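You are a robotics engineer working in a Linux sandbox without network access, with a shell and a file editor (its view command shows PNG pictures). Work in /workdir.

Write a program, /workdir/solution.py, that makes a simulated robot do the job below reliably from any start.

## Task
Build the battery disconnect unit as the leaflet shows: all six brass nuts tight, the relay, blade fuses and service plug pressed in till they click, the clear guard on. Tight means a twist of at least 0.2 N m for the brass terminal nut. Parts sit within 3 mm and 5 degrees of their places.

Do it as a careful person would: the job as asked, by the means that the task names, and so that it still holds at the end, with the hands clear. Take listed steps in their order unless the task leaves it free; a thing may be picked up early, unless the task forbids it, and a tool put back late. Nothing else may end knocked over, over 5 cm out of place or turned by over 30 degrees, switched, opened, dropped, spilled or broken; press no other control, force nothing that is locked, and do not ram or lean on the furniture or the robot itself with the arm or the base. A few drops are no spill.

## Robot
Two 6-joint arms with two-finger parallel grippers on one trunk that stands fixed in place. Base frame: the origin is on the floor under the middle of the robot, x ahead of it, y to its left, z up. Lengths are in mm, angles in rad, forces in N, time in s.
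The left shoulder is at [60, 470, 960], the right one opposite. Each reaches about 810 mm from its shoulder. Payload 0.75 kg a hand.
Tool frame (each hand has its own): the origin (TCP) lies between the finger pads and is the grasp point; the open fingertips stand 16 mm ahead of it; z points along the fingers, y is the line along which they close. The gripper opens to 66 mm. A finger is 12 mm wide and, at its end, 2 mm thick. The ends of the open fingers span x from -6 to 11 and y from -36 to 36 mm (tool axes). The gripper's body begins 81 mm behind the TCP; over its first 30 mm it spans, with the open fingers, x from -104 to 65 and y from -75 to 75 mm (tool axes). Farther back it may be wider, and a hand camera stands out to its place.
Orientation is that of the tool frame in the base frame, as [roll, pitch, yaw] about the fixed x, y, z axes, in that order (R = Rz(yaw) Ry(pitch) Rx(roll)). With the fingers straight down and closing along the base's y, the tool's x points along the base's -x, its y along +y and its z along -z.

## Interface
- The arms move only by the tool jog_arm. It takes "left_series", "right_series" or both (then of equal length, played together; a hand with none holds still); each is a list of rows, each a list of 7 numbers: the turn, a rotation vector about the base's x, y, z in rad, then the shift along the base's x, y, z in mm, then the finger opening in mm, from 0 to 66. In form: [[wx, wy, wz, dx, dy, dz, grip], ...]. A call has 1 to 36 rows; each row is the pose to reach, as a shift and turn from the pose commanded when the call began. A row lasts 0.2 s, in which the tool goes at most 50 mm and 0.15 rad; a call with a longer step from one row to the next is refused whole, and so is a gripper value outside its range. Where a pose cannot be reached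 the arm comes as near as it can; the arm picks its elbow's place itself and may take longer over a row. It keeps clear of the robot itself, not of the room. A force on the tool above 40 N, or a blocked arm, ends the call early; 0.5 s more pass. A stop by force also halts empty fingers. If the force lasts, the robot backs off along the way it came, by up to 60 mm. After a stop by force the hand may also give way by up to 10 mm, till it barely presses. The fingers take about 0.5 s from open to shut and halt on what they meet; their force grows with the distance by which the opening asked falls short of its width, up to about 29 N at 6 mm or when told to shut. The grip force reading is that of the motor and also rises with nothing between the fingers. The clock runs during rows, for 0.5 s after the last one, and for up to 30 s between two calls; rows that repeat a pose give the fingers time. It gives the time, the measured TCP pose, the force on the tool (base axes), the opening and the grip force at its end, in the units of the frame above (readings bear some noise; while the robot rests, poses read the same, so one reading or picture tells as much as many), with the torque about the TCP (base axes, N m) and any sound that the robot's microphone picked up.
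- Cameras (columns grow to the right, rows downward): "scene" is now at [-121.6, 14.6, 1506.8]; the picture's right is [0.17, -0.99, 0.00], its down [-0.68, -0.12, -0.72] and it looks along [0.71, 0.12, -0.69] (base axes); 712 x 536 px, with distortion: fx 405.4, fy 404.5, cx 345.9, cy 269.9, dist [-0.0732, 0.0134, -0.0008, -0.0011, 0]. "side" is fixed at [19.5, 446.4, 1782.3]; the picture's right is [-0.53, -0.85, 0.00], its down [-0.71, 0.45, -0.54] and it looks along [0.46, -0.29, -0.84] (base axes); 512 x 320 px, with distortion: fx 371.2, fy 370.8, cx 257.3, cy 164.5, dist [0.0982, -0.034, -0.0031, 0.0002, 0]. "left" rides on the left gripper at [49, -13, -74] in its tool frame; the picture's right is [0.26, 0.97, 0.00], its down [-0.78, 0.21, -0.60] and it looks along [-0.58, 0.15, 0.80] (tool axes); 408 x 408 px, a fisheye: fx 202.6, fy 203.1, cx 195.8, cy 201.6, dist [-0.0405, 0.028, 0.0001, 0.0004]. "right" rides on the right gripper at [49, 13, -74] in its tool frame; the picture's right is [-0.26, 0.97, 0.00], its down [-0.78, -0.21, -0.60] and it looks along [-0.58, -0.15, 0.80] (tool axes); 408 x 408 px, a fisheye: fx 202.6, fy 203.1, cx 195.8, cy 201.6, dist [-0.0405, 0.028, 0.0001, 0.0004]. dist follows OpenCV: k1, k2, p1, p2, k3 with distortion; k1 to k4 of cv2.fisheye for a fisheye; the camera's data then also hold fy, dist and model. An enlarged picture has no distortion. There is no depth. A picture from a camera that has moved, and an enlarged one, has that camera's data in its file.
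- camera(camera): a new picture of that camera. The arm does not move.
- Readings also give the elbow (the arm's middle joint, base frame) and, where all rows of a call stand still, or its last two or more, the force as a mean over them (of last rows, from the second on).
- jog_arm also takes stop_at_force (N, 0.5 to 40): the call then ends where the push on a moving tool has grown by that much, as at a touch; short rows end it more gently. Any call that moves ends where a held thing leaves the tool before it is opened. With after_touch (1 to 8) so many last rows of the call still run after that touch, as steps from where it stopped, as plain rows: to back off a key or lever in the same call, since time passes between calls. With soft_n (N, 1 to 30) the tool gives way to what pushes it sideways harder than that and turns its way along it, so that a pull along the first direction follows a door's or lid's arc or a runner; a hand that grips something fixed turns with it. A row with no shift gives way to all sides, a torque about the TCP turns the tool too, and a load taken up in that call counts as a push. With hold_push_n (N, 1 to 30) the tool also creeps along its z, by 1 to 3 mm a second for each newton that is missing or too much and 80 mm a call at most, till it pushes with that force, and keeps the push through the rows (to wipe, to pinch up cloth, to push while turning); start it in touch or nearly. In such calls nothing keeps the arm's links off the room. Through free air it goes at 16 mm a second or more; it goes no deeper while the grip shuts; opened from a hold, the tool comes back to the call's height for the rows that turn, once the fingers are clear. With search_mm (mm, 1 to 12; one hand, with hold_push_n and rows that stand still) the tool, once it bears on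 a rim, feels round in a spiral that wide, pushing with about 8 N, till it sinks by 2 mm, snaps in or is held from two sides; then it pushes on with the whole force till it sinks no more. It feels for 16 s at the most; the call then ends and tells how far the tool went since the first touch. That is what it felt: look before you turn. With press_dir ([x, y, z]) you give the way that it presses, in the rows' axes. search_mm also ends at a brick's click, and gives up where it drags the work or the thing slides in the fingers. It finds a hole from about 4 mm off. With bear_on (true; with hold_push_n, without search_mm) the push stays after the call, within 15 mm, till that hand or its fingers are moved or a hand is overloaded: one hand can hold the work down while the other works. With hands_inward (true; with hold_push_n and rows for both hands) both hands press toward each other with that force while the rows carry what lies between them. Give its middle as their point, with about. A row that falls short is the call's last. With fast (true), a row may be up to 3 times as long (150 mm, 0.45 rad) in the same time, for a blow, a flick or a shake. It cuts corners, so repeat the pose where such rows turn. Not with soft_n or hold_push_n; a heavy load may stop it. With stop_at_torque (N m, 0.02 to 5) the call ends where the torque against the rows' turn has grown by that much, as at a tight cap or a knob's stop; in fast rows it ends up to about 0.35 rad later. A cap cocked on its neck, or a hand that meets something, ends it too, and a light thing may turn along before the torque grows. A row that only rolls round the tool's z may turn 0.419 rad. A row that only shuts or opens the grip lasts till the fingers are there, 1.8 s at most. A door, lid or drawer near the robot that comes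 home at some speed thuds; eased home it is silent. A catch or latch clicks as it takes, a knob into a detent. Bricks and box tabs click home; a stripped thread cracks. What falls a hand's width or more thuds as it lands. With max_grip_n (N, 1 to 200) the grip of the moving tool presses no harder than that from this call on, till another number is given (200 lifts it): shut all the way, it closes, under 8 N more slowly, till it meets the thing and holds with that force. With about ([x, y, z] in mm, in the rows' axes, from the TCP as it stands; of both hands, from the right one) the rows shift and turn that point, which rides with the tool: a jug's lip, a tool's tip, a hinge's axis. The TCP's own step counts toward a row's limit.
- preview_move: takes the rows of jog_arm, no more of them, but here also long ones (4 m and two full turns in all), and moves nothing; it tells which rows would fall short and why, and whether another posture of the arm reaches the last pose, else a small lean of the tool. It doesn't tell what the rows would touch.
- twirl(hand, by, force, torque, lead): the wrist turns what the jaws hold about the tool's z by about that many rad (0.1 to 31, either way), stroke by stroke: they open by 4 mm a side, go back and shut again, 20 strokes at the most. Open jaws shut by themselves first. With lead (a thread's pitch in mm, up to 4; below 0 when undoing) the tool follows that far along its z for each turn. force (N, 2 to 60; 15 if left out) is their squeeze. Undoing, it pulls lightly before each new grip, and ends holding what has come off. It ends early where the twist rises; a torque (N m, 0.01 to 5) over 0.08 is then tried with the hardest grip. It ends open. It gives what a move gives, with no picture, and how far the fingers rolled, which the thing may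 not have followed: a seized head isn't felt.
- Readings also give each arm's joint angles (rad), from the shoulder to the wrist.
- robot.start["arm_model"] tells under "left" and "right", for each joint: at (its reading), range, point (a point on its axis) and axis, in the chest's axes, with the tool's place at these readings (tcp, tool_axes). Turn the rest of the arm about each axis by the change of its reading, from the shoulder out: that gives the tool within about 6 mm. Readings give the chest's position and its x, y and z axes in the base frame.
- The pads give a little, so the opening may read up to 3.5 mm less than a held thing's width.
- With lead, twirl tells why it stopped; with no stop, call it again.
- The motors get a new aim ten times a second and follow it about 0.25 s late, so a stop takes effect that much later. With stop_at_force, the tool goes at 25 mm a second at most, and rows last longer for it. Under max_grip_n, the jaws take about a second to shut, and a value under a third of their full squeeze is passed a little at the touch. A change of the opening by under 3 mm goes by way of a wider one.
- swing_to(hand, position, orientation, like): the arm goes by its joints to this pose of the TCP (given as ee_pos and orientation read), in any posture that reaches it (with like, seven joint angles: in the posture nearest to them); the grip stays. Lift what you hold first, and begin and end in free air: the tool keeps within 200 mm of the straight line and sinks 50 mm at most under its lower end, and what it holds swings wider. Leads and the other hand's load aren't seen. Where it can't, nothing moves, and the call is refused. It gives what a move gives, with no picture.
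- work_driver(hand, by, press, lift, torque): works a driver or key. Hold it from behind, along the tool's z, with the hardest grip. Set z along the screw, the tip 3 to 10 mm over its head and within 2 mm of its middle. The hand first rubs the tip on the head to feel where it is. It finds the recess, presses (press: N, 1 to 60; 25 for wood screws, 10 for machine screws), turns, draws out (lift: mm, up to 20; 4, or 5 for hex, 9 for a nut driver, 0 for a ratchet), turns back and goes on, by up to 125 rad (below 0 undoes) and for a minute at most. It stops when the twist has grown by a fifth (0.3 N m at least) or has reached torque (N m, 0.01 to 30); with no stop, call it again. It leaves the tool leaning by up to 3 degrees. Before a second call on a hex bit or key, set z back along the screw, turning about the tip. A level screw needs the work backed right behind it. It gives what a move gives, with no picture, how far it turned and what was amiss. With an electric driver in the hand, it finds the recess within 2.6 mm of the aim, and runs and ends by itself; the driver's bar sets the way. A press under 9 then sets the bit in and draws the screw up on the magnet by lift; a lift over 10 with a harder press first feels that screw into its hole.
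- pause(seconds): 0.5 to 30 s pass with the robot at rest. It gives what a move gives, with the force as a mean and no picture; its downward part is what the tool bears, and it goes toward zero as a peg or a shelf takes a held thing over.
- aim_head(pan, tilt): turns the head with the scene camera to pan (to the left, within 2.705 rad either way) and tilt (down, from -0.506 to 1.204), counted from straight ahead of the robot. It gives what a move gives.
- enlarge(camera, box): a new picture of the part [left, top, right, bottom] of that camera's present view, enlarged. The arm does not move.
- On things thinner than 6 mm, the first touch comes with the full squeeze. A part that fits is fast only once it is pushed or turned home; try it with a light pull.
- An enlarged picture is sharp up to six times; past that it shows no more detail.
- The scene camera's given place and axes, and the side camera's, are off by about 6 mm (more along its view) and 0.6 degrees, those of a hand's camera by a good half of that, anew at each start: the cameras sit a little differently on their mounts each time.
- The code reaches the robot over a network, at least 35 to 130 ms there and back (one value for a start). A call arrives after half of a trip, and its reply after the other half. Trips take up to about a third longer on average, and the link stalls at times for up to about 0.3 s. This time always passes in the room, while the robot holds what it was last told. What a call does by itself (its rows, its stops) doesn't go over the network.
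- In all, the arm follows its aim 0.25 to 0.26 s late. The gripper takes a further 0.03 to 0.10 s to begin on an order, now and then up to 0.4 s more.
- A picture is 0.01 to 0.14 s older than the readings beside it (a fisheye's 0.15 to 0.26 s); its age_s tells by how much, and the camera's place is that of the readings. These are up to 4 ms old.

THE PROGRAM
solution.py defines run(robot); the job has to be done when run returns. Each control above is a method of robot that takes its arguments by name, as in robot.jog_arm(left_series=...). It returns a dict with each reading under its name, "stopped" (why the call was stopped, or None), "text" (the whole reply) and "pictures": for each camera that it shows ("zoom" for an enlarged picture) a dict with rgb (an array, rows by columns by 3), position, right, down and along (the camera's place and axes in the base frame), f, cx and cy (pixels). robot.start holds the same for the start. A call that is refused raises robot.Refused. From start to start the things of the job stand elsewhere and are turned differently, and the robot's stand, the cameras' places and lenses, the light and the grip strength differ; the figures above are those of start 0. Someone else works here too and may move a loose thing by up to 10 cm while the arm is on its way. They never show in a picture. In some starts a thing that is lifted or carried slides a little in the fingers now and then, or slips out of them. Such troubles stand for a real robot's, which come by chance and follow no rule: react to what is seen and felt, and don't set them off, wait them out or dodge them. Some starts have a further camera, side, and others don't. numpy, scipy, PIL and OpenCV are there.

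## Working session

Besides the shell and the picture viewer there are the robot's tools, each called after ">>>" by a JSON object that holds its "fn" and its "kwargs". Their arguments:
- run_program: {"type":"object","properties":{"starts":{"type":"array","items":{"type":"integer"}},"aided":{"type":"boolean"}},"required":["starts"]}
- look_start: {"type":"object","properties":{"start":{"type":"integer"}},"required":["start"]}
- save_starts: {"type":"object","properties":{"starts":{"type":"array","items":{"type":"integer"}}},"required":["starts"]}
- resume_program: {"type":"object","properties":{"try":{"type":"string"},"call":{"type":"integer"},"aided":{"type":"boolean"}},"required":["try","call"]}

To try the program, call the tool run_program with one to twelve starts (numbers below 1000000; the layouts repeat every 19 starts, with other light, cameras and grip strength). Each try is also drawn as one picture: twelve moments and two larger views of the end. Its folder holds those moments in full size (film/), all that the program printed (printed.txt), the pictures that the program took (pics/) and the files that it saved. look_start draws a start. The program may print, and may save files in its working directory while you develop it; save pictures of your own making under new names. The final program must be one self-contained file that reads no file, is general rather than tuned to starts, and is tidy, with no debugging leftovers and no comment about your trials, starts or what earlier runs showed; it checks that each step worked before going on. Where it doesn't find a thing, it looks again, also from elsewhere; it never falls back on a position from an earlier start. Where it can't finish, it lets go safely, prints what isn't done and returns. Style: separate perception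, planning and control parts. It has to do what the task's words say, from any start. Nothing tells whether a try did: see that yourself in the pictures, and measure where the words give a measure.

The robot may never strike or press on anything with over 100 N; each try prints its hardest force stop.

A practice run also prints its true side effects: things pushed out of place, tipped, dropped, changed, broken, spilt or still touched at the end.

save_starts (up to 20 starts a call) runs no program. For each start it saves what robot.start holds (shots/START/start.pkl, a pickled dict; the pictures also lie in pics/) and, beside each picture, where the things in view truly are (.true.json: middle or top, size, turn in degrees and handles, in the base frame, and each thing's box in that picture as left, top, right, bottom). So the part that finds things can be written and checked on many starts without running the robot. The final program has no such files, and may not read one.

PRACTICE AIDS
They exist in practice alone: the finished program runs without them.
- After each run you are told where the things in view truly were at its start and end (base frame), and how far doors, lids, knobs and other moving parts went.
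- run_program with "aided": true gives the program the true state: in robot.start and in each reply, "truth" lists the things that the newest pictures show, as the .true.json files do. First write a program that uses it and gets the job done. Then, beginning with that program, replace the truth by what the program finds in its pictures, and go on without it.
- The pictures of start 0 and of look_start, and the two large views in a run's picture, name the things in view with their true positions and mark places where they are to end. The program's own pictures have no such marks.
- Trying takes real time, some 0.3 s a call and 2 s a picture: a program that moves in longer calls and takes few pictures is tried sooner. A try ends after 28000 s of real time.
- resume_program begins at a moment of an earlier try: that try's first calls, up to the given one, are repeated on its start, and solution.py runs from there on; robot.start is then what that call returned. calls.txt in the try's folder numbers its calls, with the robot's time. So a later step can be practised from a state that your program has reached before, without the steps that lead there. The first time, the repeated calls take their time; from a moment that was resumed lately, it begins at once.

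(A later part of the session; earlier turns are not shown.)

```bash
cd /workdir && cat src/g_control.py
```

```text
from b_kinematics import *  # build: drop
from c_fitting import *  # build: drop
from d_models import *  # build: drop
from collections import namedtuple  # build: import

# ----------------------------------------------------------------------------
# Control: moving a soft arm to where it truly is wanted
# ----------------------------------------------------------------------------

WIDEST = 66.0
MOST_ROWS = 36
BENT = 1.1      # with the elbow straighter than this, friction reads as a force near the stop's limit when the arm draws in


# grasp: the thing's pose in the tool frame; width: the opening's reading; origin: the thing's pose before it was taken.
Held = namedtuple("Held", "thing grasp width origin")


class Trouble(Exception):
    """A step did not go as planned."""


class Lost(Trouble):
    """A thing is not where it was believed to be."""

    def __init__(self, thing, how="is not where it was"):
        super().__init__(f"the {thing.kind.name} {how}")
        self.thing = thing


class Link:
    """The calls to the robot, and its latest readings."""

    def __init__(self, robot):
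        self.robot, self.readings, self.lenses = robot, robot.start, robot.start["pictures"]
        self.sounds = []
        self.calls = 0  # build: drop

    def call(self, name, **arguments):
        self.calls += 1  # build: drop
        try:
            reply = getattr(self.robot, name)(**arguments)
        except self.robot.Refused as refusal:
            raise Trouble(f"the robot refused {name}: {refusal}") from None
        self.sounds += [reply["heard"]] if reply.get("heard") else []
        if reply.get("heard") or reply.get("stopped") and "torque grew" not in reply["stopped"]:  # build: drop
            print("   !", self.calls, name, reply.get("heard"), reply.get("stopped"))  # build: drop
        if "left_ee_pos" in reply:
            self.readings = reply
        return reply

    def shot(self, camera, bounds=None):
        if bounds is None:
            return self.call("camera", camera=camera)["pictures"][camera]
        return self.call("enlarge", camera=camera, box=[int(round(b)) for b in bounds])["pictures"]["zoom"]

    def tool(self, side):
        R = Rotation.from_euler("xyz", self.readings[side + "_orientation"]).as_matrix()
        return make_pose(R, self.readings[side + "_ee_pos"])


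class Arm:
    """One arm. A joint rests short of its command by its friction and load, so commands lead the joints' way by that much."""

    STIFFNESS = 1e3 * np.array([120.0, 165.0, 220.0, 100.0, 100.0, 100.0])        # N mm for each rad

    def __init__(self, link, side):
        self.link, self.side, self.chain = link, side, Chain(side)
        camera = inverse(link.tool(side)) @ Picture.stated_pose(link.lenses[side])
        self.model = Calibration(self.chain, camera)
        self.command = None
        self.way = np.ones(6)      # +1 or -1: the way in which each joint last moved
        self.opening = WIDEST
        self.held = None

    def joints(self):
        return self.chain.solve(self.link.tool(self.side))

    def pose(self):
        return self.model.pose(self.joints())

    def eye(self):
        return self.pose() @ self.model.mount()

    def bodies(self, q=None, opening=None):
        """The upper arm, the forearm, the palm and the two fingers."""
        upper, fore, tool = self.model.links(self.joints() if q is None else q)
        return [Body(UPPER_ARM_SHAPE, upper), Body(FOREARM_SHAPE, fore)] + hand_bodies(self.side, tool, self.width() if opening is None else opening)

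    def width(self):
        return self.link.readings[self.side + "_gripper_width"]

    def force(self):
        return np.array(self.link.readings[self.side + "_ft_force"])

    def give(self, q, force, torque=(0, 0, 0)):
        """How far the joints give way when the tool exerts this force (N) and torque (N mm)."""
        return self.chain.jacobian(q).T @ np.r_[force, torque] / self.STIFFNESS

    def lead(self, q, way):
        upper, fore, tool = self.chain.links(q)
        out = np.array([math.cos(q[0]), self.chain.sign * math.sin(q[0]), 0])
        wrist, forearm, hand = (fore[:3, 3] - upper[:3, 3]) @ out / 100, FOREARM * fore[:3, 2] @ out / 100, WRIST_TO_TOOL * tool[:3, 2] @ out / 100
        sag = np.array([0, 0.55 - 5.37 * wrist, -1.9 - 1.74 * (forearm + 0.3 * hand), 0, -hand, 0])
        friction = np.array([1.6, 7.4 + 2.69 * wrist, 7.2, 0.5, 3.0, 1.0])
        return 1e-3 * (sag + way * friction) + self.give(q, UP * (self.held.thing.kind.weight if self.held else 0))

    def resync(self):
        """Makes the commanded pose known, as it is neither at the start nor after a stop."""
        self.command = self.joints() + self.lead(self.joints(), 0)
        T = self.chain.pose(self.command)
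        self.link.call("swing_to", hand=self.side, position=T[:3, 3].tolist(),
                       orientation=Rotation.from_matrix(T[:3, :3]).as_euler("xyz").tolist())

    def send(self, commands, opening=None, **options):
        """Commands these joint angles, a row each; a step that is too long for a row is cut up. Tells why it was stopped, if it was."""
        self.opening = self.opening if opening is None else float(np.clip(opening, 0, WIDEST))
        steps = [self.command]
        for command in np.clip(commands, JOINT_RANGE[:, 0] + 0.005, JOINT_RANGE[:, 1] - 0.005):
            step = self.chain.jacobian((steps[-1] + command) / 2) @ (command - steps[-1])
            count = int(max(norm(step[:3]) / 44, norm(step[3:]) / (0.138 if norm((command - steps[-1])[:5]) > 1e-9 else 0.41))) + 1
            steps += list(np.linspace(steps[-1], command, count + 1)[1:])
        return play({self: steps[1:]}, **options)

    def rows(self, commands):
        origin = self.chain.pose(self.command)
        return [np.roll(difference(self.chain.pose(q), origin), 3).tolist() + [self.opening] for q in commands]

    def take_stock(self, command, stop):
        """After a call: keeps track of the command, and of the thing in the hand."""
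        self.command = command
        if stop:
            self.resync()
        if self.held:
            thing = self.held.thing
            thing.pose = self.pose() @ self.held.grasp
            if self.width() < self.held.width - 4 or stop and "left the tool" in stop:
                self.held = None
                raise Lost(thing, f"slipped from the {self.side} hand")

    def commands_for(self, targets):
        """The commands under which the joints pass through these angles."""
        commands, farthest = [], self.joints()
        for target in targets:
            moves = ((target - farthest) * self.way > 0) | (np.abs(target - farthest) > 0.0015)
            self.way = np.where(moves, np.where(target > farthest, 1.0, -1.0), self.way)
            farthest = np.where(moves, target, farthest)
            commands.append(target + self.lead(target, self.way))
        return np.array(commands)

    def follow(self, targets, opening=None, **options):
        """Passes through these joint angles, a row each, and comes to rest. Tells why it was stopped, if it was."""
        return self.send(self.commands_for(list(targets) + [targets[-1]]), opening, **options)

    def paced(self, waypoints, speed):
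        """Joint angles, one set for each row, along waypoints at up to speed (mm/s), with a soft start and end."""
        points = np.array([self.joints()] + list(waypoints))
        steps = [self.chain.jacobian((a + b) / 2) @ (b - a) for a, b in zip(points, points[1:])]
        speeds = np.minimum(speed, 25 + 350 * np.maximum(0, (points[1:, 2] + points[:-1, 2]) / 2 - 0.82))
        time = np.r_[0, np.cumsum([max(norm(s[:3]), 300 * norm(s[3:]), 1e-6) for s in steps] / speeds)]
        count = int(time[-1] / 0.2) + 2
        pace = np.minimum(1, np.minimum(np.arange(count) + 1, np.arange(count)[::-1] + 1) / 2)
        return list(np.array([np.interp(np.cumsum(pace) / pace.sum() * time[-1], time, column) for column in points.T]).T)

    def glide(self, waypoints, speed=190.0, opening=None):
        """Goes through joint waypoints in free air. Friction alone may stop a stretched arm, which then goes on more slowly."""
        waypoints = np.array(waypoints)
        for attempt in range(4):
            stop = self.follow(self.paced(waypoints, speed), opening)
            if not stop:
                return self.confirm(self.model.pose(waypoints[-1]), 12.0)
            waypoints, speed = waypoints[np.abs(waypoints - self.joints()).sum(1).argmin():], min(speed, 40) / 2
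            if attempt and self.joints()[2] < BENT:
                self._bend_elbow()
                waypoints = waypoints[np.argmax(np.r_[waypoints[:-1, 2] > BENT - 0.1, True]):]
        raise Trouble(f"the {self.side} arm was stopped: {stop}")

    def _bend_elbow(self):
        """Lifts by the shoulder, then bends the elbow: with one joint at a time the friction reads as less."""
        q = self.joints()
        bend = BENT - q[2]
        for step in ((-0.6 * bend - 0.04, -0.02), (0.02, bend)):
            q = q + (0, *step, 0, -sum(step), 0)
            self.follow(self.paced([q], 40))

    def line(self, *poses):
        """Joint waypoints along straight lines from where the tool is through poses."""
        waypoints, last = [], self.pose()
        for T in poses:
            step = difference(T, last)
            count = int(max(norm(step[:3]) / 5, norm(step[3:]) / 0.05)) + 1
            waypoints += [nudge(last, step * (k + 1) / count) for k in range(count)]
            last = T
        return list(self.model.solve(np.array(waypoints)))

    def settle(self, T, within=1.3, tries=3):
        """Each command lands with an error of its own: goes to T again till the readings say that the tool is near."""
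        aim = T
        for _ in range(tries):
            miss = difference(T, self.pose())
            if norm(miss[:3]) < within:
                break
            aim = nudge(aim, 0.35 * miss)
            self.follow([self.model.solve(aim)])
        self.confirm(T, 3.5)

    def confirm(self, T, within):
        if norm(difference(T, self.pose())[:3]) > within:
            raise Trouble(f"the {self.side} hand did not get to where it was sent")

    def press(self, T, force):
        """Goes on to the pose T, and bears down there with this force."""
        commands = list(self.commands_for(self.paced(self.line(T), 15)))
        push = self.give(self.model.solve(T), -force * UP)
        return self.send(commands + [commands[-1] + share * push for share in np.r_[np.linspace(0, 1, int(force / 2.5) + 2)[1:], 1]])

    def ease(self, q=None):
        """Takes the push off the joints, so that they stay where they are, or creep toward q."""
        q = self.joints() if q is None else q
        self.send([q + self.lead(q, 0)])

    def grip(self, opening, **options):
        """Moves only the fingers."""
        self.send([self.command], opening, **options)


def play(commands, **options):
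    """Sends each arm its joint commands, as many for one as for the other. Tells why they were stopped, if they were."""
    link = next(iter(commands)).link
    for first in range(0, max(map(len, commands.values())), MOST_ROWS):
        batches = {arm: steps[first:first + MOST_ROWS] for arm, steps in commands.items()}
        stop = link.call("jog_arm", **{arm.side + "_series": arm.rows(batch) for arm, batch in batches.items()}, **options)["stopped"]
        for arm, batch in batches.items():
            arm.take_stock(batch[-1], stop)
        if stop:
            return stop
    return None
```

```bash
cd /workdir && cat src/h_sight.py src/j_skills.py
```

```text
from f_world import *  # build: drop
from g_control import *  # build: drop

# ----------------------------------------------------------------------------
# Perception: taking pictures and measuring in them
# ----------------------------------------------------------------------------

HEAD_AIM = dict(pan=0.0, tilt=0.85)
SURVEYED = np.array(list(itertools.product((235, 880), (-690, 690), (740, 800))), float)


class Eyes:
    """The head's camera, which stays as it is aimed, and the cameras of the hands."""

    def __init__(self, link, world, arms):
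        self.link, self.world, self.arms = link, world, arms
        self.head = None

    def robot(self):
        return [body for arm in self.arms for body in arm.bodies()]

    def scene(self):
        return self.world.bodies() + self.world.furniture + self.robot()

    def survey(self):
        """One sharp picture of the whole bench."""
        if self.head is None:
            self.link.call("aim_head", **HEAD_AIM)
        wide = self.link.shot("scene")
        self.head = self.head or Frame(Picture.stated_pose(wide))
        picture = Picture(wide, self.head)
        pixels = np.clip(picture.project(SURVEYED), 0, picture.size)
        tile = np.round(picture.size / 5.5)
        starts = [np.linspace(a, b - t, int((b - a - t) / (t - 12)) + 2) for a, b, t in zip(pixels.min(0), pixels.max(0), tile)]
        tiles = [self.link.shot("scene", (u, v, u + tile[0], v + tile[1])) for v in starts[1] for u in starts[0]]
        return Picture(stitched(tiles, wide), self.head)

    def _close_up(self, camera, frame, points, margin):
        lens = Picture(self.link.lenses[camera], frame)
        pixels = np.clip(lens.project((points[:, None] + margin * np.vstack([np.eye(3), -np.eye(3)])).reshape(-1, 3)), 0, lens.size)
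        size = lens.size * np.clip((np.ptp(pixels, axis=0) / lens.size).max(), 1 / 6, 1)
        if size[0] > 0.55 * lens.size[0]:
            return Picture(self.link.shot(camera), frame)
        low = np.clip((pixels.min(0) + pixels.max(0) - size) / 2, 0, lens.size - size)
        return Picture(self.link.shot(camera, np.r_[low, low + size]), frame)

    def from_head(self, points, margin=10.0):
        return self._close_up("scene", self.head, points, margin)

    def from_hand(self, arm, points=None, margin=5.0, frame=None):
        """The hand's picture of these points, or its whole picture."""
        frame = frame or Frame(arm.eye())
        return Picture(self.link.shot(arm.side), frame) if points is None else self._close_up(arm.side, frame, points, margin)

    def take_bearings(self, arm):
        """Finds where the hand's camera is from the chassis and the mats, and corrects the arm's model. Tells whether it could."""
        q, frame = arm.joints(), Frame(arm.eye())
        doubt = arm.model.doubt(q)
        frame.belief, frame.weight = frame.pose.copy(), np.linalg.inv(2 * doubt)
        wide, marks = self.from_hand(arm, frame=frame), [self.world.chassis] + self.world.trays
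        pairs, scene = [(wide, body) for body in marks], self.scene()
        if np.trace(doubt[3:, 3:]) > DEG ** 2:
            for step in (3, 2):
                Fit(pairs, [frame], scene, 400).run((step,), search=True)
        Fit(pairs, [frame], scene, 600).run((2, 1))
        close = self.from_hand(arm, apply(self.world.chassis.pose, [(-60, -75, 30), (60, -75, 30), (0, 36, 60)]), frame=frame)
        frame.expect(3, DEG)
        fit = Fit(pairs + [(close, self.world.chassis)], [frame], scene, 900).run((1, 1))
        quality, count = fit.quality(self.world.chassis)
        self.last = fit, quality, count  # build: drop
        if quality > 0.3 and count > 100:
            arm.model.learn(q, frame.pose, frame.covariance)
            return True
        return False

    def share_seen(self, frame, body, points=None):
        """The share of a body, or of some points, that nothing else hides from a camera."""
        points = apply(body.pose, body.shape.skin(body.shape.radius / 4)) if points is None else points
        sight = points - frame.pose[:3, 3]
        far = cast_rays([other for other in self.scene() if other is not body], frame.pose[:3, 3], unit(sight))[0]
        return float(np.mean(far > np.linalg.norm(sight, axis=1) - 3))

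    def inspect(self, thing, arm):
        """Measures anew where a loose thing lies, from a hand and from the head. Tells whether it is still about there."""
        others, kind = [body for body in self.scene() if body is not thing], thing.kind
        pictures, search = [], None
        if self.share_seen(self.head, thing) > 0.5:
            pictures.append(self.from_head(thing.corners(), 15))
            plain = apply(thing.pose, kind.plain.skin(kind.plain.radius / 6))
            if self.share_seen(self.head, thing, plain) > 0.6 and not self.world.over_chassis(thing):
                search = self.world.search_at(self.world.coloured(pictures[0], others), kind, pictures[0].project(plain.mean(0)))
        pictures.append(self.from_hand(arm, thing.corners(), 10))
        merit, seen = self.world.best_of(kind, [thing.pose], pictures, others, search)
        self.note(seen.debug[2], f"inspect {kind.name} {merit:.2f}")  # build: drop
        found = merit > (0.1 if search else 0.18)
        if found:
            thing.pose = kind.nearest(seen.pose, thing.pose)
        return found

    def _with_head(self, thing, points, pictures):
        """Adds the head's picture of these points if enough of the thing shows. Gives the frames that are then free."""
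        if self.share_seen(self.head, thing) < 0.25:
            return []
        pictures.append(self.from_head(points, 15))
        pictures[-1].frame = Frame(self.head.pose).expect(0.7, 0.01 * DEG)
        return [pictures[-1].frame]

    def _refit(self, thing, arm, guesses, spread, turn, axes=np.eye(3)):
        """Fits a thing near each of the guessed poses, give or take spread and turn, or more if need be. Keeps the best, and tells how well it fits."""
        corners = np.vstack([apply(T, thing.shape.hull) for T in guesses])
        pictures, fits = [self.from_hand(arm, corners, 8)], []
        frames = self._with_head(thing, corners, pictures)
        for leeway in (0, 1, 3):
            for guess in guesses if leeway < 3 or max(fits)[1] < 0.36 else ():
                for frame in frames:
                    frame.pose = frame.belief.copy()
                thing.pose = guess
                for searching, steps in ((leeway > 0, (0.5 + 0.5 * leeway, 0.5)), (False, (0.4, 0.2))):
                    thing.expect(np.multiply(spread, leeway if searching else 1), turn * (leeway if searching else 1), axes=axes)
                    fit = Fit([(picture, thing) for picture in pictures], [thing] + frames, self.scene(), 400).run(steps, searching, thing.middle())
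                strain, quality = difference(thing.pose, guess), fit.quality()[0]
                fits.append((quality - min(0.15, 0.01 * strain @ thing.weight @ strain), quality, len(fits), thing.pose))
                thing.debug = fit if max(fits) is fits[-1] else thing.debug  # build: drop
        _, quality, _, thing.pose = max(fits)
        self.note(thing.debug, f"refit {thing.kind.name} {max(fits)[2]}")  # build: drop
        return quality

    def see_held(self, arm, others=()):
        """Measures how the thing lies in the hand: about as believed, or in one of the other grasps. Tells whether it is there."""
        thing, tool = arm.held.thing, arm.pose()
        quality = self._refit(thing, arm, [tool @ grasp for grasp in (arm.held.grasp, *others)], (2, 1, 2), np.array([2, 4, 2]) * DEG, tool[:3, :3])
        print("   held q %.2f" % quality, difference(inverse(tool) @ thing.pose, arm.held.grasp) * [1, 1, 1, 57, 57, 57])  # build: drop
        arm.held = arm.held._replace(grasp=inverse(tool) @ thing.pose)
        return quality > 0.25

    def see_left(self, arm, thing):
        """Measures where a thing lies that the hand has just let go of. Tells whether it is about where it was left."""
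        before = thing.pose  # build: drop
        quality = self._refit(thing, arm, [thing.pose], 2.0, 3 * DEG)
        print("   left q %.2f" % quality, difference(thing.pose, before) * [1, 1, 1, 57, 57, 57])  # build: drop
        return quality > 0.25

    def see_seat(self, arm, sights):
        """Measures the held thing and the chassis together, round these points. Gives the chassis' pose as the arm's model sees it."""
        thing, tool, frame = arm.held.thing, arm.pose(), Frame(arm.eye())
        pictures = [self.from_hand(arm, point[None], 22, frame) for point in sights if self.share_seen(frame, thing, point + 12 * np.vstack([np.eye(3), -np.eye(3)])) > 0.3]
        pictures.append(self.from_hand(arm, frame=frame))
        chassis = Thing(CHASSIS, self.world.chassis.pose).expect(1.0, 0.2 * DEG)
        thing.expect((0.7, 0.4, 0.7), np.array([0.7, 1.5, 0.7]) * DEG, axes=tool[:3, :3])
        free = [thing, chassis] + self._with_head(thing, sights, pictures)
        scene = [chassis if body is self.world.chassis else body for body in self.scene()]
        fit = Fit(list(itertools.product(pictures, (thing, chassis))), free, scene, 400).run((0.5, 0.25, 0.2), at=thing.middle())
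        self.note(fit, f"seat {thing.kind.name}")  # build: drop
        arm.held = arm.held._replace(grasp=inverse(tool) @ thing.pose)
        return chassis.pose

    def see_chassis(self, spread=2.0):
        """Measures anew, from the head, where the chassis stands."""
        chassis = Thing(CHASSIS, self.world.chassis.pose)
        picture = self.from_head(chassis.corners(), 3 * spread)
        scene = [chassis if body is self.world.chassis else body for body in self.scene()]
        for searching, size in ((True, spread), (False, 1.0)):
            chassis.expect((size, size, 0.02), (1e-5, 1e-5, 0.5 * size * DEG))
            fit = Fit([(picture, chassis)], [chassis], scene, 1200).run((max(1, size / 2), 0.6), searching, chassis.middle())
        self.note(fit, "chassis")  # build: drop
        print("   chassis q %.2f" % fit.quality()[0], (difference(chassis.pose, self.world.chassis.pose) * [1, 1, 1, 57, 57, 57])[[0, 1, 5]])  # build: drop
        if fit.quality()[0] > 0.25:
            self.world.move_chassis(chassis.pose)
        return fit.quality()[0] > 0.25

    def take_stock(self, lost=()):
        """Surveys the bench: forgets the loose things that are lost or gone from their spots, and seeks all that are missing."""
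        picture, held = self.survey(), [arm.held.thing for arm in self.arms if arm.held]
        for thing in [thing for thing in self.world.things if not thing.place and thing not in held]:
            others = [body for body in self.scene() if body is not thing]
            if thing in lost or self.share_seen(self.head, thing) > 0.5 and not self.world.shows(picture, thing, others):
                print("   gone:", thing.kind.name)  # build: drop
                self.world.forget(thing)
        self.world.find(picture, PARTS, self.robot())
        __import__("rig").keep_scene(picture, self)  # build: drop

    def note(self, fit, text):  # build: drop
        import rig  # build: drop
        rig.show(fit, text)  # build: drop
from i_planning import *  # build: drop

# ----------------------------------------------------------------------------
# Control: the skills
# ----------------------------------------------------------------------------

TWIST = 0.24        # a nut is turned till it resists with this torque (N m)
TOW_FORCE = 7.0     # what each hand pulls with to slide the chassis (N)


class Worker:
    """The robot at its bench."""

    def __init__(self, robot):
        self.link, self.world = Link(robot), World()
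        self.arms = [Arm(self.link, side) for side in SIDES]
        self.eyes, self.planner = Eyes(self.link, self.world, self.arms), Planner(self.world, self.arms)

    def say(self, *words):  # build: drop
        print(f"[{self.link.calls} {self.link.readings['clock']:.0f}s c{__import__('time').process_time():.0f} f{__import__('rig')._n[0]}]", *words)  # build: drop

    # Getting about

    @staticmethod
    def rest_posture(arm):
        return arm.chain.solve(make_pose(tool_axes(0, 0, math.pi), (270, -610 * arm.chain.sign, 1020)))

    def clear_view(self):
        """Takes both arms out of the head's view, before anything is known of the bench."""
        for arm in self.arms:
            arm.resync()
            arm.glide([self.planner.lifted(arm, arm.joints(), 1020), self.rest_posture(arm)])

    def travel(self, arm, q, opening=None):
        opening = arm.opening if opening is None else opening
        arm.glide(self.planner.route(arm, q, max(opening, arm.width()), arm.held), 120 if arm.held else 190, opening)

    def park(self, arm):
        if np.abs(arm.joints() - self.rest_posture(arm)).max() > 0.1:
            self.travel(arm, self.rest_posture(arm))

    def make_way(self, arm=None):
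        for other in self.arms:
            if other is not arm:
                self.park(other)

    def back_off(self, arm, upward=False):
        """Draws the hand back along its fingers, or straight up, as far as the arm allows."""
        T = arm.pose()
        poses = np.array([shift(z=LIFT * share) @ T if upward else backed(T, HOVER * share) for share in np.linspace(1, 0.3, 8)])
        arm.glide(arm.line(poses[np.argmax(np.r_[joint_slack(arm.model.solve(poses[:-1])) > -0.05, True])]), 60)

    def calibrate(self, arm, views=9):
        """Looks at the chassis from the postures in which the arm's model is least sure."""
        lookouts = self.planner.lookouts(arm, apply(self.world.chassis.pose, (0, 0, 40)))
        for _ in range(2 * views):
            if len(arm.model.sightings) >= views or not lookouts:
                break
            if arm.model.sightings:
                k = np.argmax([np.linalg.slogdet(arm.model.doubt(q))[1] - 0.15 * norm(q - arm.joints()) for q in lookouts])
            else:
                k = np.argmin([arm.model.pose(q)[2, 2] + abs(q[3]) + abs(q[5]) / 3 for q in lookouts])
            self.travel(arm, lookouts.pop(k), WIDEST)
            self.eyes.take_bearings(arm)
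        if len(arm.model.sightings) < 4:
            raise Trouble(f"the {arm.side} hand's camera could not find the chassis")
        self.say("calibrated", len(arm.model.sightings), np.abs(arm.model.misses()[:, :3]).max(1))  # build: drop
        self.park(arm)

    def look_from_near(self, point):
        """Brings the nearer arm's camera to where it sees a point well. Gives the arm."""
        arm = min(self.arms, key=lambda arm: norm(arm.chain.shoulder - point))
        lookouts = self.planner.lookouts(arm, point)
        if not lookouts:
            raise Trouble("no hand can get a look at that spot")
        self.make_way(arm)
        self.travel(arm, min(lookouts, key=lambda q: norm((arm.model.pose(q) @ arm.model.mount())[:3, 3] - point - 100 * UP)), WIDEST)
        return arm

    # Taking and leaving

    def take(self, move):
        """Picks a thing up. Tells whether it lay as the move was planned for; if not, it is left lying."""
        arm, thing, planned = move.arm, move.thing, move.thing.pose
        self.make_way(arm)
        self.travel(arm, arm.model.solve(backed(planned @ move.pick)), move.opening)
        if not self.eyes.inspect(thing, arm):
            raise Lost(thing)
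        far, turn = thing.kind.off(thing.pose, planned)
        T = self.planner.off_the_ground(thing, thing.pose @ move.pick, move.opening)
        self.say("take", thing.kind.name, arm.side, "off %.1f %.1f tilt %.0f up %.1f" % (far, turn / DEG, 180 - tilt_of(T) / DEG, (T - thing.pose @ move.pick)[2, 3]))  # build: drop
        if far > 4 or turn > 9 * DEG or joint_slack(arm.model.solve(T)) < -0.005:
            return False
        arm.glide(arm.line(backed(T, HOVER - 10), T), 40)
        arm.settle(T)
        found = inverse(arm.pose()) @ thing.pose
        print("   at grasp", difference(arm.pose(), T) * [1, 1, 1, 57, 57, 57], end=" ")  # build: drop
        arm.grip(0)
        print("width", arm.width(), move.width, self.link.readings[arm.side + "_finger_force"])  # build: drop
        skewed = not np.allclose(move.pick, move.hold)
        if not -5 < arm.width() - move.width < 3 + 8 * skewed:
            raise Trouble(f"the fingers did not close on the {thing.kind.name}")
        centre = apply(found @ move.hold, PINCH)
        centred = shift(y=-centre[1]) @ found
        arm.held = Held(thing, turned_about(centred, rotation_between((found @ move.hold)[:3, 1], Y_AXIS), centre * (1, 0, 1)), arm.width() - 8 * skewed, thing.pose)
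        self.back_off(arm, upward=True)
        if not self.eyes.see_held(arm, [centred, blend(centred, arm.held.grasp, 0.5)] * skewed):
            raise Trouble(f"the {thing.kind.name} is not in the hand as it should be")
        return True

    def let_go(self, arm):
        arm.held = None
        arm.grip(arm.width() + 9)
        self.back_off(arm)

    def set_down(self, arm, pose):
        """Puts the held thing on the bench."""
        thing = arm.held.thing
        self.travel(arm, arm.model.solve(shift(z=25) @ pose @ inverse(arm.held.grasp)))
        self.eyes.see_held(arm)
        T = self.planner.off_the_ground(thing, shift(z=-0.8) @ pose @ inverse(arm.held.grasp), arm.width() + 5)
        arm.glide(arm.line(shift(z=15) @ T, T), 30)
        self.let_go(arm)
        if not (self.eyes.see_left(arm, thing) or self.eyes.inspect(thing, arm)):
            raise Lost(thing, "is not where it was set down")

    # Fitting

    def aim(self, arm, goal, place):
        """Brings the held thing just over its goal on the chassis. Gives the chassis' pose as the arm's model sees it."""
        chassis, over = self.world.chassis.pose, shift(z=place.depth + 5) @ goal
        if not self.eyes.see_held(arm):
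            raise Trouble(f"the {place.name} is not in the hand as it should be")
        for _ in range(3):
            T = chassis @ over @ inverse(arm.held.grasp)
            arm.glide(arm.line(T), 30)
            arm.confirm(T, 9.0)
            chassis = self.eyes.see_seat(arm, apply(chassis @ goal, place.sights))
            change = difference(chassis @ over @ inverse(arm.held.grasp), T)
            print("   aim", change * [1, 1, 1, 57, 57, 57], difference(chassis, self.world.chassis.pose)[:3])  # build: drop
            if norm(change[:3]) < 1.5 and norm(change[3:]) < 1.5 * DEG:
                break
        return chassis

    def enter(self, arm, chassis, goal, place):
        """Lowers the held thing onto its place, a little aside at each new attempt. Tells whether it went in."""
        for k in range(6):
            aside = shift(*0.55 * math.sqrt(k) * np.array([math.cos(2.4 * k), math.sin(2.4 * k)]))
            above, below = (chassis @ aside @ shift(z=place.depth + z) @ goal @ inverse(arm.held.grasp) for z in (3.5, -place.entered - 3.5))
            arm.follow(arm.paced(arm.line(above, below), 12))
            off = difference(inverse(chassis) @ arm.held.thing.pose, goal)
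            print("   enter", k, place.depth, off * [1, 1, 1, 57, 57, 57], arm.force())  # build: drop
            if off[2] < place.depth - place.entered + 0.25 * min(k, 3):
                return True
        return False

    def push_home(self, arm, chassis, goal, place):
        """Takes the held thing down to its goal, and presses it there till it clicks, if it is one that does. Tells whether it got there."""
        for force in (0, 6, 12, 17, 22, 27) if place.clicks else () if place.kind is NUT else (2,):
            stop = arm.press(chassis @ goal @ inverse(arm.held.grasp), force)
            print("   press", force, difference(inverse(chassis) @ arm.held.thing.pose, goal) * [1, 1, 1, 57, 57, 57], arm.force(), self.link.sounds)  # build: drop
            if stop or "snap" in self.link.sounds:
                break
        height = (inverse(chassis) @ arm.held.thing.pose - goal)[2, 3]
        return place.kind is NUT or height < 3.2 or "snap" in self.link.sounds

    def seat(self, arm, goal, place):
        """Puts the held thing into its place, at the pose goal on the chassis, and lets go of it."""
        thing, over = arm.held.thing, self.world.chassis.pose @ shift(z=place.depth + 16) @ goal
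        for _ in range(3):
            self.travel(arm, arm.model.solve(over @ inverse(arm.held.grasp)))
            chassis = self.aim(arm, goal, place)
            self.link.sounds.clear()
            if self.enter(arm, chassis, goal, place) and self.push_home(arm, chassis, goal, place):
                break
            arm.glide(arm.line(shift(z=(over - thing.pose)[2, 3]) @ arm.pose()), 30)
        else:
            raise Trouble(f"the {place.name} did not go in")
        pinch = apply(inverse(arm.held.grasp), PINCH)
        arm.ease()
        self.let_go(arm)
        if place.clicks and "snap" in self.link.sounds:
            thing.pose = self.world.chassis.pose @ goal
        else:
            seen = self.eyes.see_left(arm, thing)
            off, lean = apply(inverse(chassis) @ thing.pose, pinch) - apply(goal, pinch), tilt_of(inverse(chassis @ goal) @ thing.pose)
            self.say("seated", place.name, seen, off, "lean %.1f" % (lean / DEG), self.link.sounds)  # build: drop
            if not seen:
                raise Lost(thing, "is not where it was left")
            if norm(off[:2]) > 3.0 or off[2] > (place.depth - 0.3 if place.kind is NUT else 2.6) or lean > 5 * DEG:
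                raise Trouble(f"the {place.name} does not sit in its place")
        thing.place = place

    def screw(self, nut):
        """Turns a nut that sits on its stud, stroke by stroke, till it is tight."""
        end = (self.world.chassis.pose @ nut.place.pose)[:3, 3]
        arm, poses = self.planner.strokes(nut, end)
        self.make_way(arm)
        self.travel(arm, arm.model.solve(backed(shift(*nut.pose[:3, 3]) @ poses[0], 32)), NUT_OPENING)
        if not self.eyes.see_left(arm, nut):
            nut.place = None
            raise Lost(nut, "is no longer on its stud")
        centre, upright = nut.pose[:3, 3].copy(), poses[0, 2, 2] < -0.999
        self.say("strokes", arm.side, len(poses), "tilt %.0f" % (180 - tilt_of(poses[0]) / DEG), centre - end)  # build: drop
        arm.glide(arm.line(backed(shift(*centre) @ poses[0], 25), shift(*centre) @ poses[0]), 40)
        turns, stops, drop = 0.0, 0, PITCH * STROKE_STEP / 360
        while stops < 2 and turns < 10:
            free = int((centre[2] - end[2] - 1.7) / drop)
            brisk = upright and free > 8 and not stops
            stroke = shift(*centre) @ (poses[:free] @ shift(PINCH[0]) if brisk else poses[:MOST_ROWS - 1])
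            stops = stops + 1 if self._stroke(arm, stroke, brisk) else 0
            turns += (len(stroke) - 1) * STROKE_STEP / 360
            centre[2] = max(centre[2] - drop * (len(stroke) - 1), end[2])
        self.back_off(arm)
        nut.pose = make_pose(nut.pose[:3, :3], np.r_[centre[:2], end[2]])
        seen = self.eyes.see_left(arm, nut)
        self.say("screwed %.1f turns" % turns, stops, seen, nut.pose[:3, 3] - end)  # build: drop
        if stops < 2 or not seen or nut.pose[2, 3] > end[2] + 2.5:
            raise Trouble(f"the {nut.place.name} did not get tight")

    def _stroke(self, arm, poses, brisk):
        """Turns the nut through these poses of the tool, if brisk by the wrist alone, and goes back with open fingers. Tells whether it resisted."""
        postures = arm.model.solve(poses)
        if np.abs(postures[:, 5] - arm.joints()[5]).argmin():
            arm.follow(postures[:np.abs(postures[:, 5] - arm.joints()[5]).argmin() + 1][::-1])
        arm.settle(poses[0], 1.6, 2)
        if brisk:
            arm.ease(postures[0])
        arm.grip(0)
        width = arm.width()  # build: drop
        if arm.width() < 20:
            raise Trouble("the fingers missed the nut")
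        commands = [np.r_[arm.command[:5], postures[-1, 5]]] if brisk else arm.commands_for(list(postures[1:]) + [postures[-1]])
        stop = arm.send(commands, stop_at_torque=TWIST)
        print("   stroke", brisk, "%.0f/%.0f" % (abs(arm.joints()[5] - postures[0, 5]) / DEG, (len(poses) - 1) * 7.5), width, arm.width(), bool(stop), arm.force(), apply(arm.pose(), PINCH * (not brisk, 0, 1)) - apply(poses[0], PINCH * (not brisk, 0, 1))) if stop or len(poses) > 20 else None  # build: drop
        arm.grip(NUT_OPENING)
        if brisk and not stop:
            arm.send([np.r_[arm.command[:5], postures[0, 5]]])
        return bool(stop) and "torque grew" in stop

    def tow(self, goal):
        """Slides the chassis to the pose goal, with a hand on a post at either side."""
        tools, way = self.planner.tow_holds(goal), (goal - self.world.chassis.pose)[:3, 3]
        for arm, T in zip(self.arms, tools):
            self.travel(arm, arm.model.solve(backed(T)), 36)
            arm.glide(arm.line(T), 40)
            arm.settle(T)
            arm.grip(0)
            self.say("tow grip", arm.width(), arm.joints()[2])  # build: drop
            if not 14 < arm.width() < 27:
                raise Trouble("the fingers did not close on a post")
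        shares, commands = np.r_[0, 0, np.linspace(0, 1, int(norm(way) / 3) + 2), 1], {}
        for arm in self.arms:
            postures = arm.model.solve(np.array([shift(*way * share) @ arm.pose() for share in shares]))
            commands[arm] = arm.commands_for(postures) + [arm.give(q, TOW_FORCE * min(1, k / 3) * unit(way)) for k, q in enumerate(postures)]
        stop = play(commands)
        gone = np.mean([(arm.pose() - T)[:3, 3] for arm, T in zip(self.arms, tools)], 0)
        self.say("towed", way, gone, stop, [arm.force() for arm in self.arms])  # build: drop
        self.world.move_chassis(shift(*gone[:2]) @ self.world.chassis.pose)
        for arm in self.arms:
            arm.ease()
            arm.grip(36)
        for arm in self.arms:
            self.back_off(arm)
        self.make_way()
        if not self.eyes.see_chassis(4.0):
            raise Trouble("the chassis is not where it was left")
```

```bash
cd /workdir && cat src/k_job.py src/head.txt tmp/stub.py tmp/e1.py tmp/lg.sh
```

```text
from j_skills import *  # build: drop
import contextlib  # build: import

# ----------------------------------------------------------------------------
# The job
# ----------------------------------------------------------------------------


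class Job(Worker):
    ATTEMPTS = 8

    def __init__(self, robot):
        super().__init__(robot)
        self.done, self.shunned, self.keep_off, self.lost = [], [], [], []

    def steps(self):
        """The steps in the leaflet's order, by name."""
        steps = {"chassis": self.bring_chassis}
        for place in PLACES:
            steps[place.name] = functools.partial(self.fit, place)
            if place.kind is NUT:
                steps[place.name + " tight"] = functools.partial(self.tighten, place)
        return steps

    def run(self):
        try:
            if not self.world.chassis:
                self.prepare()
                __import__("rig").checkpoint(self, "cal")  # build: drop
            for name, step in self.steps().items():
                if name not in self.done:
                    self.say("==", name)  # build: drop
                    self.persist(step)
                    self.done.append(name)
                    __import__("rig").checkpoint(self, name.replace(" ", "_"))  # build: drop
        except Trouble as trouble:
            print(f"Giving up: {trouble}.")
        self.finish()
        left = [name for name in self.steps() if name not in self.done]
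        print("Not done: " + ", ".join(left) + "." if left else "The disconnect unit is built.")

    def prepare(self):
        """Finds the bench and the things on it, and learns where the hands truly are."""
        self.clear_view()
        for _ in range(3):
            picture = self.eyes.survey()
            if self.world.lay_out(picture):
                break
        else:
            raise Trouble("the chassis is not to be seen")
        self.world.find(picture, PARTS)
        for arm in self.arms:
            self.calibrate(arm)

    def persist(self, step):
        """Does a step; after any trouble the hands are cleared and the bench is looked over anew."""
        for attempt in range(self.ATTEMPTS):
            try:
                if attempt:
                    self.recover()
                return step()
            except Trouble as trouble:
                print(f"Trouble: {trouble}.")
                self.lost += [trouble.thing] if isinstance(trouble, Lost) else []
                self.say("trouble")  # build: drop
        raise Trouble("the step failed again and again")

    def clear_hand(self, arm, for_good=False):
        """Sets down what the hand holds, or opens it, and takes it out of the way. What has nowhere to lie stays in it, or for good goes back."""
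        if arm.held:
            self.back_off(arm, upward=True)
            self.eyes.see_held(arm)
            rest = self.planner.put_away(arm, self.keep_off)
            if rest is not None or for_good:
                self.set_down(arm, arm.held.origin if rest is None else rest)
        elif np.abs(arm.joints() - self.rest_posture(arm)).max() > 0.1:
            self.let_go(arm)
        self.park(arm)

    def recover(self):
        for arm in self.arms:
            self.clear_hand(arm)
        self.eyes.see_chassis()
        self.eyes.take_stock(self.lost)
        self.lost = []

    def finish(self):
        for arm, _ in itertools.product(self.arms if self.world.chassis else (), range(3)):
            with contextlib.suppress(Trouble):
                self.clear_hand(arm, True)

    def carry_out(self, move, place=None):
        """Does a planned move, or what of it the thing's true pose allows. A move that fails is shunned till the thing lies otherwise."""
        self.shunned.append(move)
        if not self.take(move):
            self.shunned.pop()
            return
        arm, thing = move.arm, move.thing
        fits = self.planner.putting_costs(arm, move.goal[None])[0] < np.inf
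        rest = None if fits else self.planner.put_away(arm, self.keep_off)
        self.say("did not fit", rest is None) if not fits else None  # build: drop
        if rest is None and move.final:
            self.seat(arm, inverse(self.world.chassis.pose) @ move.goal, place)
        else:
            self.set_down(arm, move.goal if rest is None else rest)
        if fits:
            self.shunned = [other for other in self.shunned if other.thing is not thing]

    def bring_chassis(self):
        """Draws the chassis within both arms' reach, after moving what is in its way or on the wrong side."""
        for _ in range(4):
            goal = self.planner.chassis_goal()
            if norm((goal - self.world.chassis.pose)[:3, 3]) < 12:
                self.keep_off = []
                return
            self.keep_off = [self.planner.lane(goal)]
            self.stage(goal, self.keep_off[0])
            self.make_way()
            self.eyes.take_stock()
            if not any(lies_in(thing, self.keep_off[0]) for thing in self.world.things):
                self.tow(goal)
        raise Trouble("the chassis is not yet within reach")

    def stage(self, goal, lane):
        things = self.planner.allotment(goal)
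        for k, place in sorted(((k, p) for k, p in enumerate(PLACES) if p.name in things), key=lambda kp: not lies_in(things[kp[1].name], lane)):
            ends = self.planner.ends(place, goal, self.planner.foreseen(goal, PLACES[:k]))[0]
            for _ in range(5):
                move = self.planner.staging_move(things[place.name], ends, lane, self.shunned)
                if not move:
                    break
                self.carry_out(move)

    def thing_for(self, place):
        """The loose thing that goes to a place. One that is missing is sought anew."""
        for search in (self.recover, functools.partial(self.seek, place.kind), None):
            thing = self.planner.allotment(self.world.chassis.pose).get(place.name)
            if thing:
                return thing
            if search:
                search()
        raise Trouble(f"no {place.kind.name} is to be found")

    def seek(self, kind):
        """Looks for a missing thing with the hands' cameras, first where the head sees least."""
        spots = apply(self.world.bench, [(x, y, MAT + 10) for x in range(-480, 481, 160) for y in (-135, 0, 135)])
        square = np.array(list(itertools.product(*[np.linspace(-80, 80, 9)] * 2, [0])))
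        for spot in sorted(spots, key=lambda spot: self.eyes.share_seen(self.eyes.head, None, spot + square)):
            if len(self.world.of_kind(kind)) < kind.count:
                with contextlib.suppress(Trouble):
                    picture = self.eyes.from_hand(self.look_from_near(spot), spot + square, 0)
                    self.world.find(picture, [kind], self.eyes.robot(), (spot, 130))
                    __import__("rig").keep_scene(picture, self.eyes)  # build: drop

    def fit(self, place):
        if any(thing.place is place for thing in self.world.things):
            return
        self.eyes.see_chassis(1.0)
        for arm in self.arms:
            if arm.held and arm.held.thing.kind is place.kind:
                goals = np.array([place.pose @ make_pose(turn) for turn in place.kind.turns])
                return self.seat(arm, goals[self.planner.putting_costs(arm, self.world.chassis.pose @ goals, True).argmin()], place)
        for _ in range(10):
            thing = self.thing_for(place)
            move = self.planner.next_move(thing, place, self.shunned)
            self.say("plan %.1f" % self.planner.cost, move and (move.final, move.arm.side))  # build: drop
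            if move:
                self.carry_out(move, place)
            elif not self.eyes.inspect(thing, self.look_from_near(thing.middle())):
                raise Lost(thing)
            if thing.place:
                return
        raise Trouble(f"there is no way to get the {place.name} into its place")

    def tighten(self, place):
        self.fit(place)
        self.screw(next(thing for thing in self.world.things if thing.place is place))


def run(robot):
    Job(robot).run()
"""Builds the battery disconnect unit as its leaflet shows.

Perception fits models of the parts to the edges and colours in the cameras' pictures.
Planning chooses holds, regrasps and clear ways for the two arms.
Control takes the soft arms to where they truly are wanted, and checks each step.
"""
import sys; sys.path.insert(0,'/workdir/dev')
from rig import *
def run(robot):
    go(Job(robot))
import re
def sub(f,a,b,n=1):
    p='/workdir/src/'+f; s=open(p).read(); assert s.count(a)>=1,(f,a[:60]); assert n!=1 or s.count(a)==1,(f,a[:60],s.count(a)); open(p,'w').write(s.replace(a,b))
def between(f,a,b,new):
    p='/workdir/src/'+f; s=open(p).read(); i=s.index(a); j=s.index(b,i+1) if b else len(s); open(p,'w').write(s[:i]+new+s[j:])
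#!/bin/bash
# usage: lg.sh RUN [starts]  -> troubles with their step
r=$1; shift
for d in $(if [ $# -gt 0 ]; then for s in $@; do echo runs/${r}_start$s; done; else ls -d runs/${r}_start*; fi); do echo "## $d"; awk '/\] ==/{step=$0; shown=0} /^Trouble|^Giving|^Not done|^The disc|^rss|CRASH|Error|did not fit|   ! .*(limit|left the|thud|block|crack)/{ if(!shown){print step; shown=1}; getline nx; if ($0 ~ /^Trouble/) print "  ",substr($0,10,90),substr(nx,1,index(nx,"]")); else {print "  ",substr($0,1,130); if (nx ~ /^Trouble|^Not done|^rss/) print "  ",substr(nx,1,130)} }' $d/printed.txt; done
```

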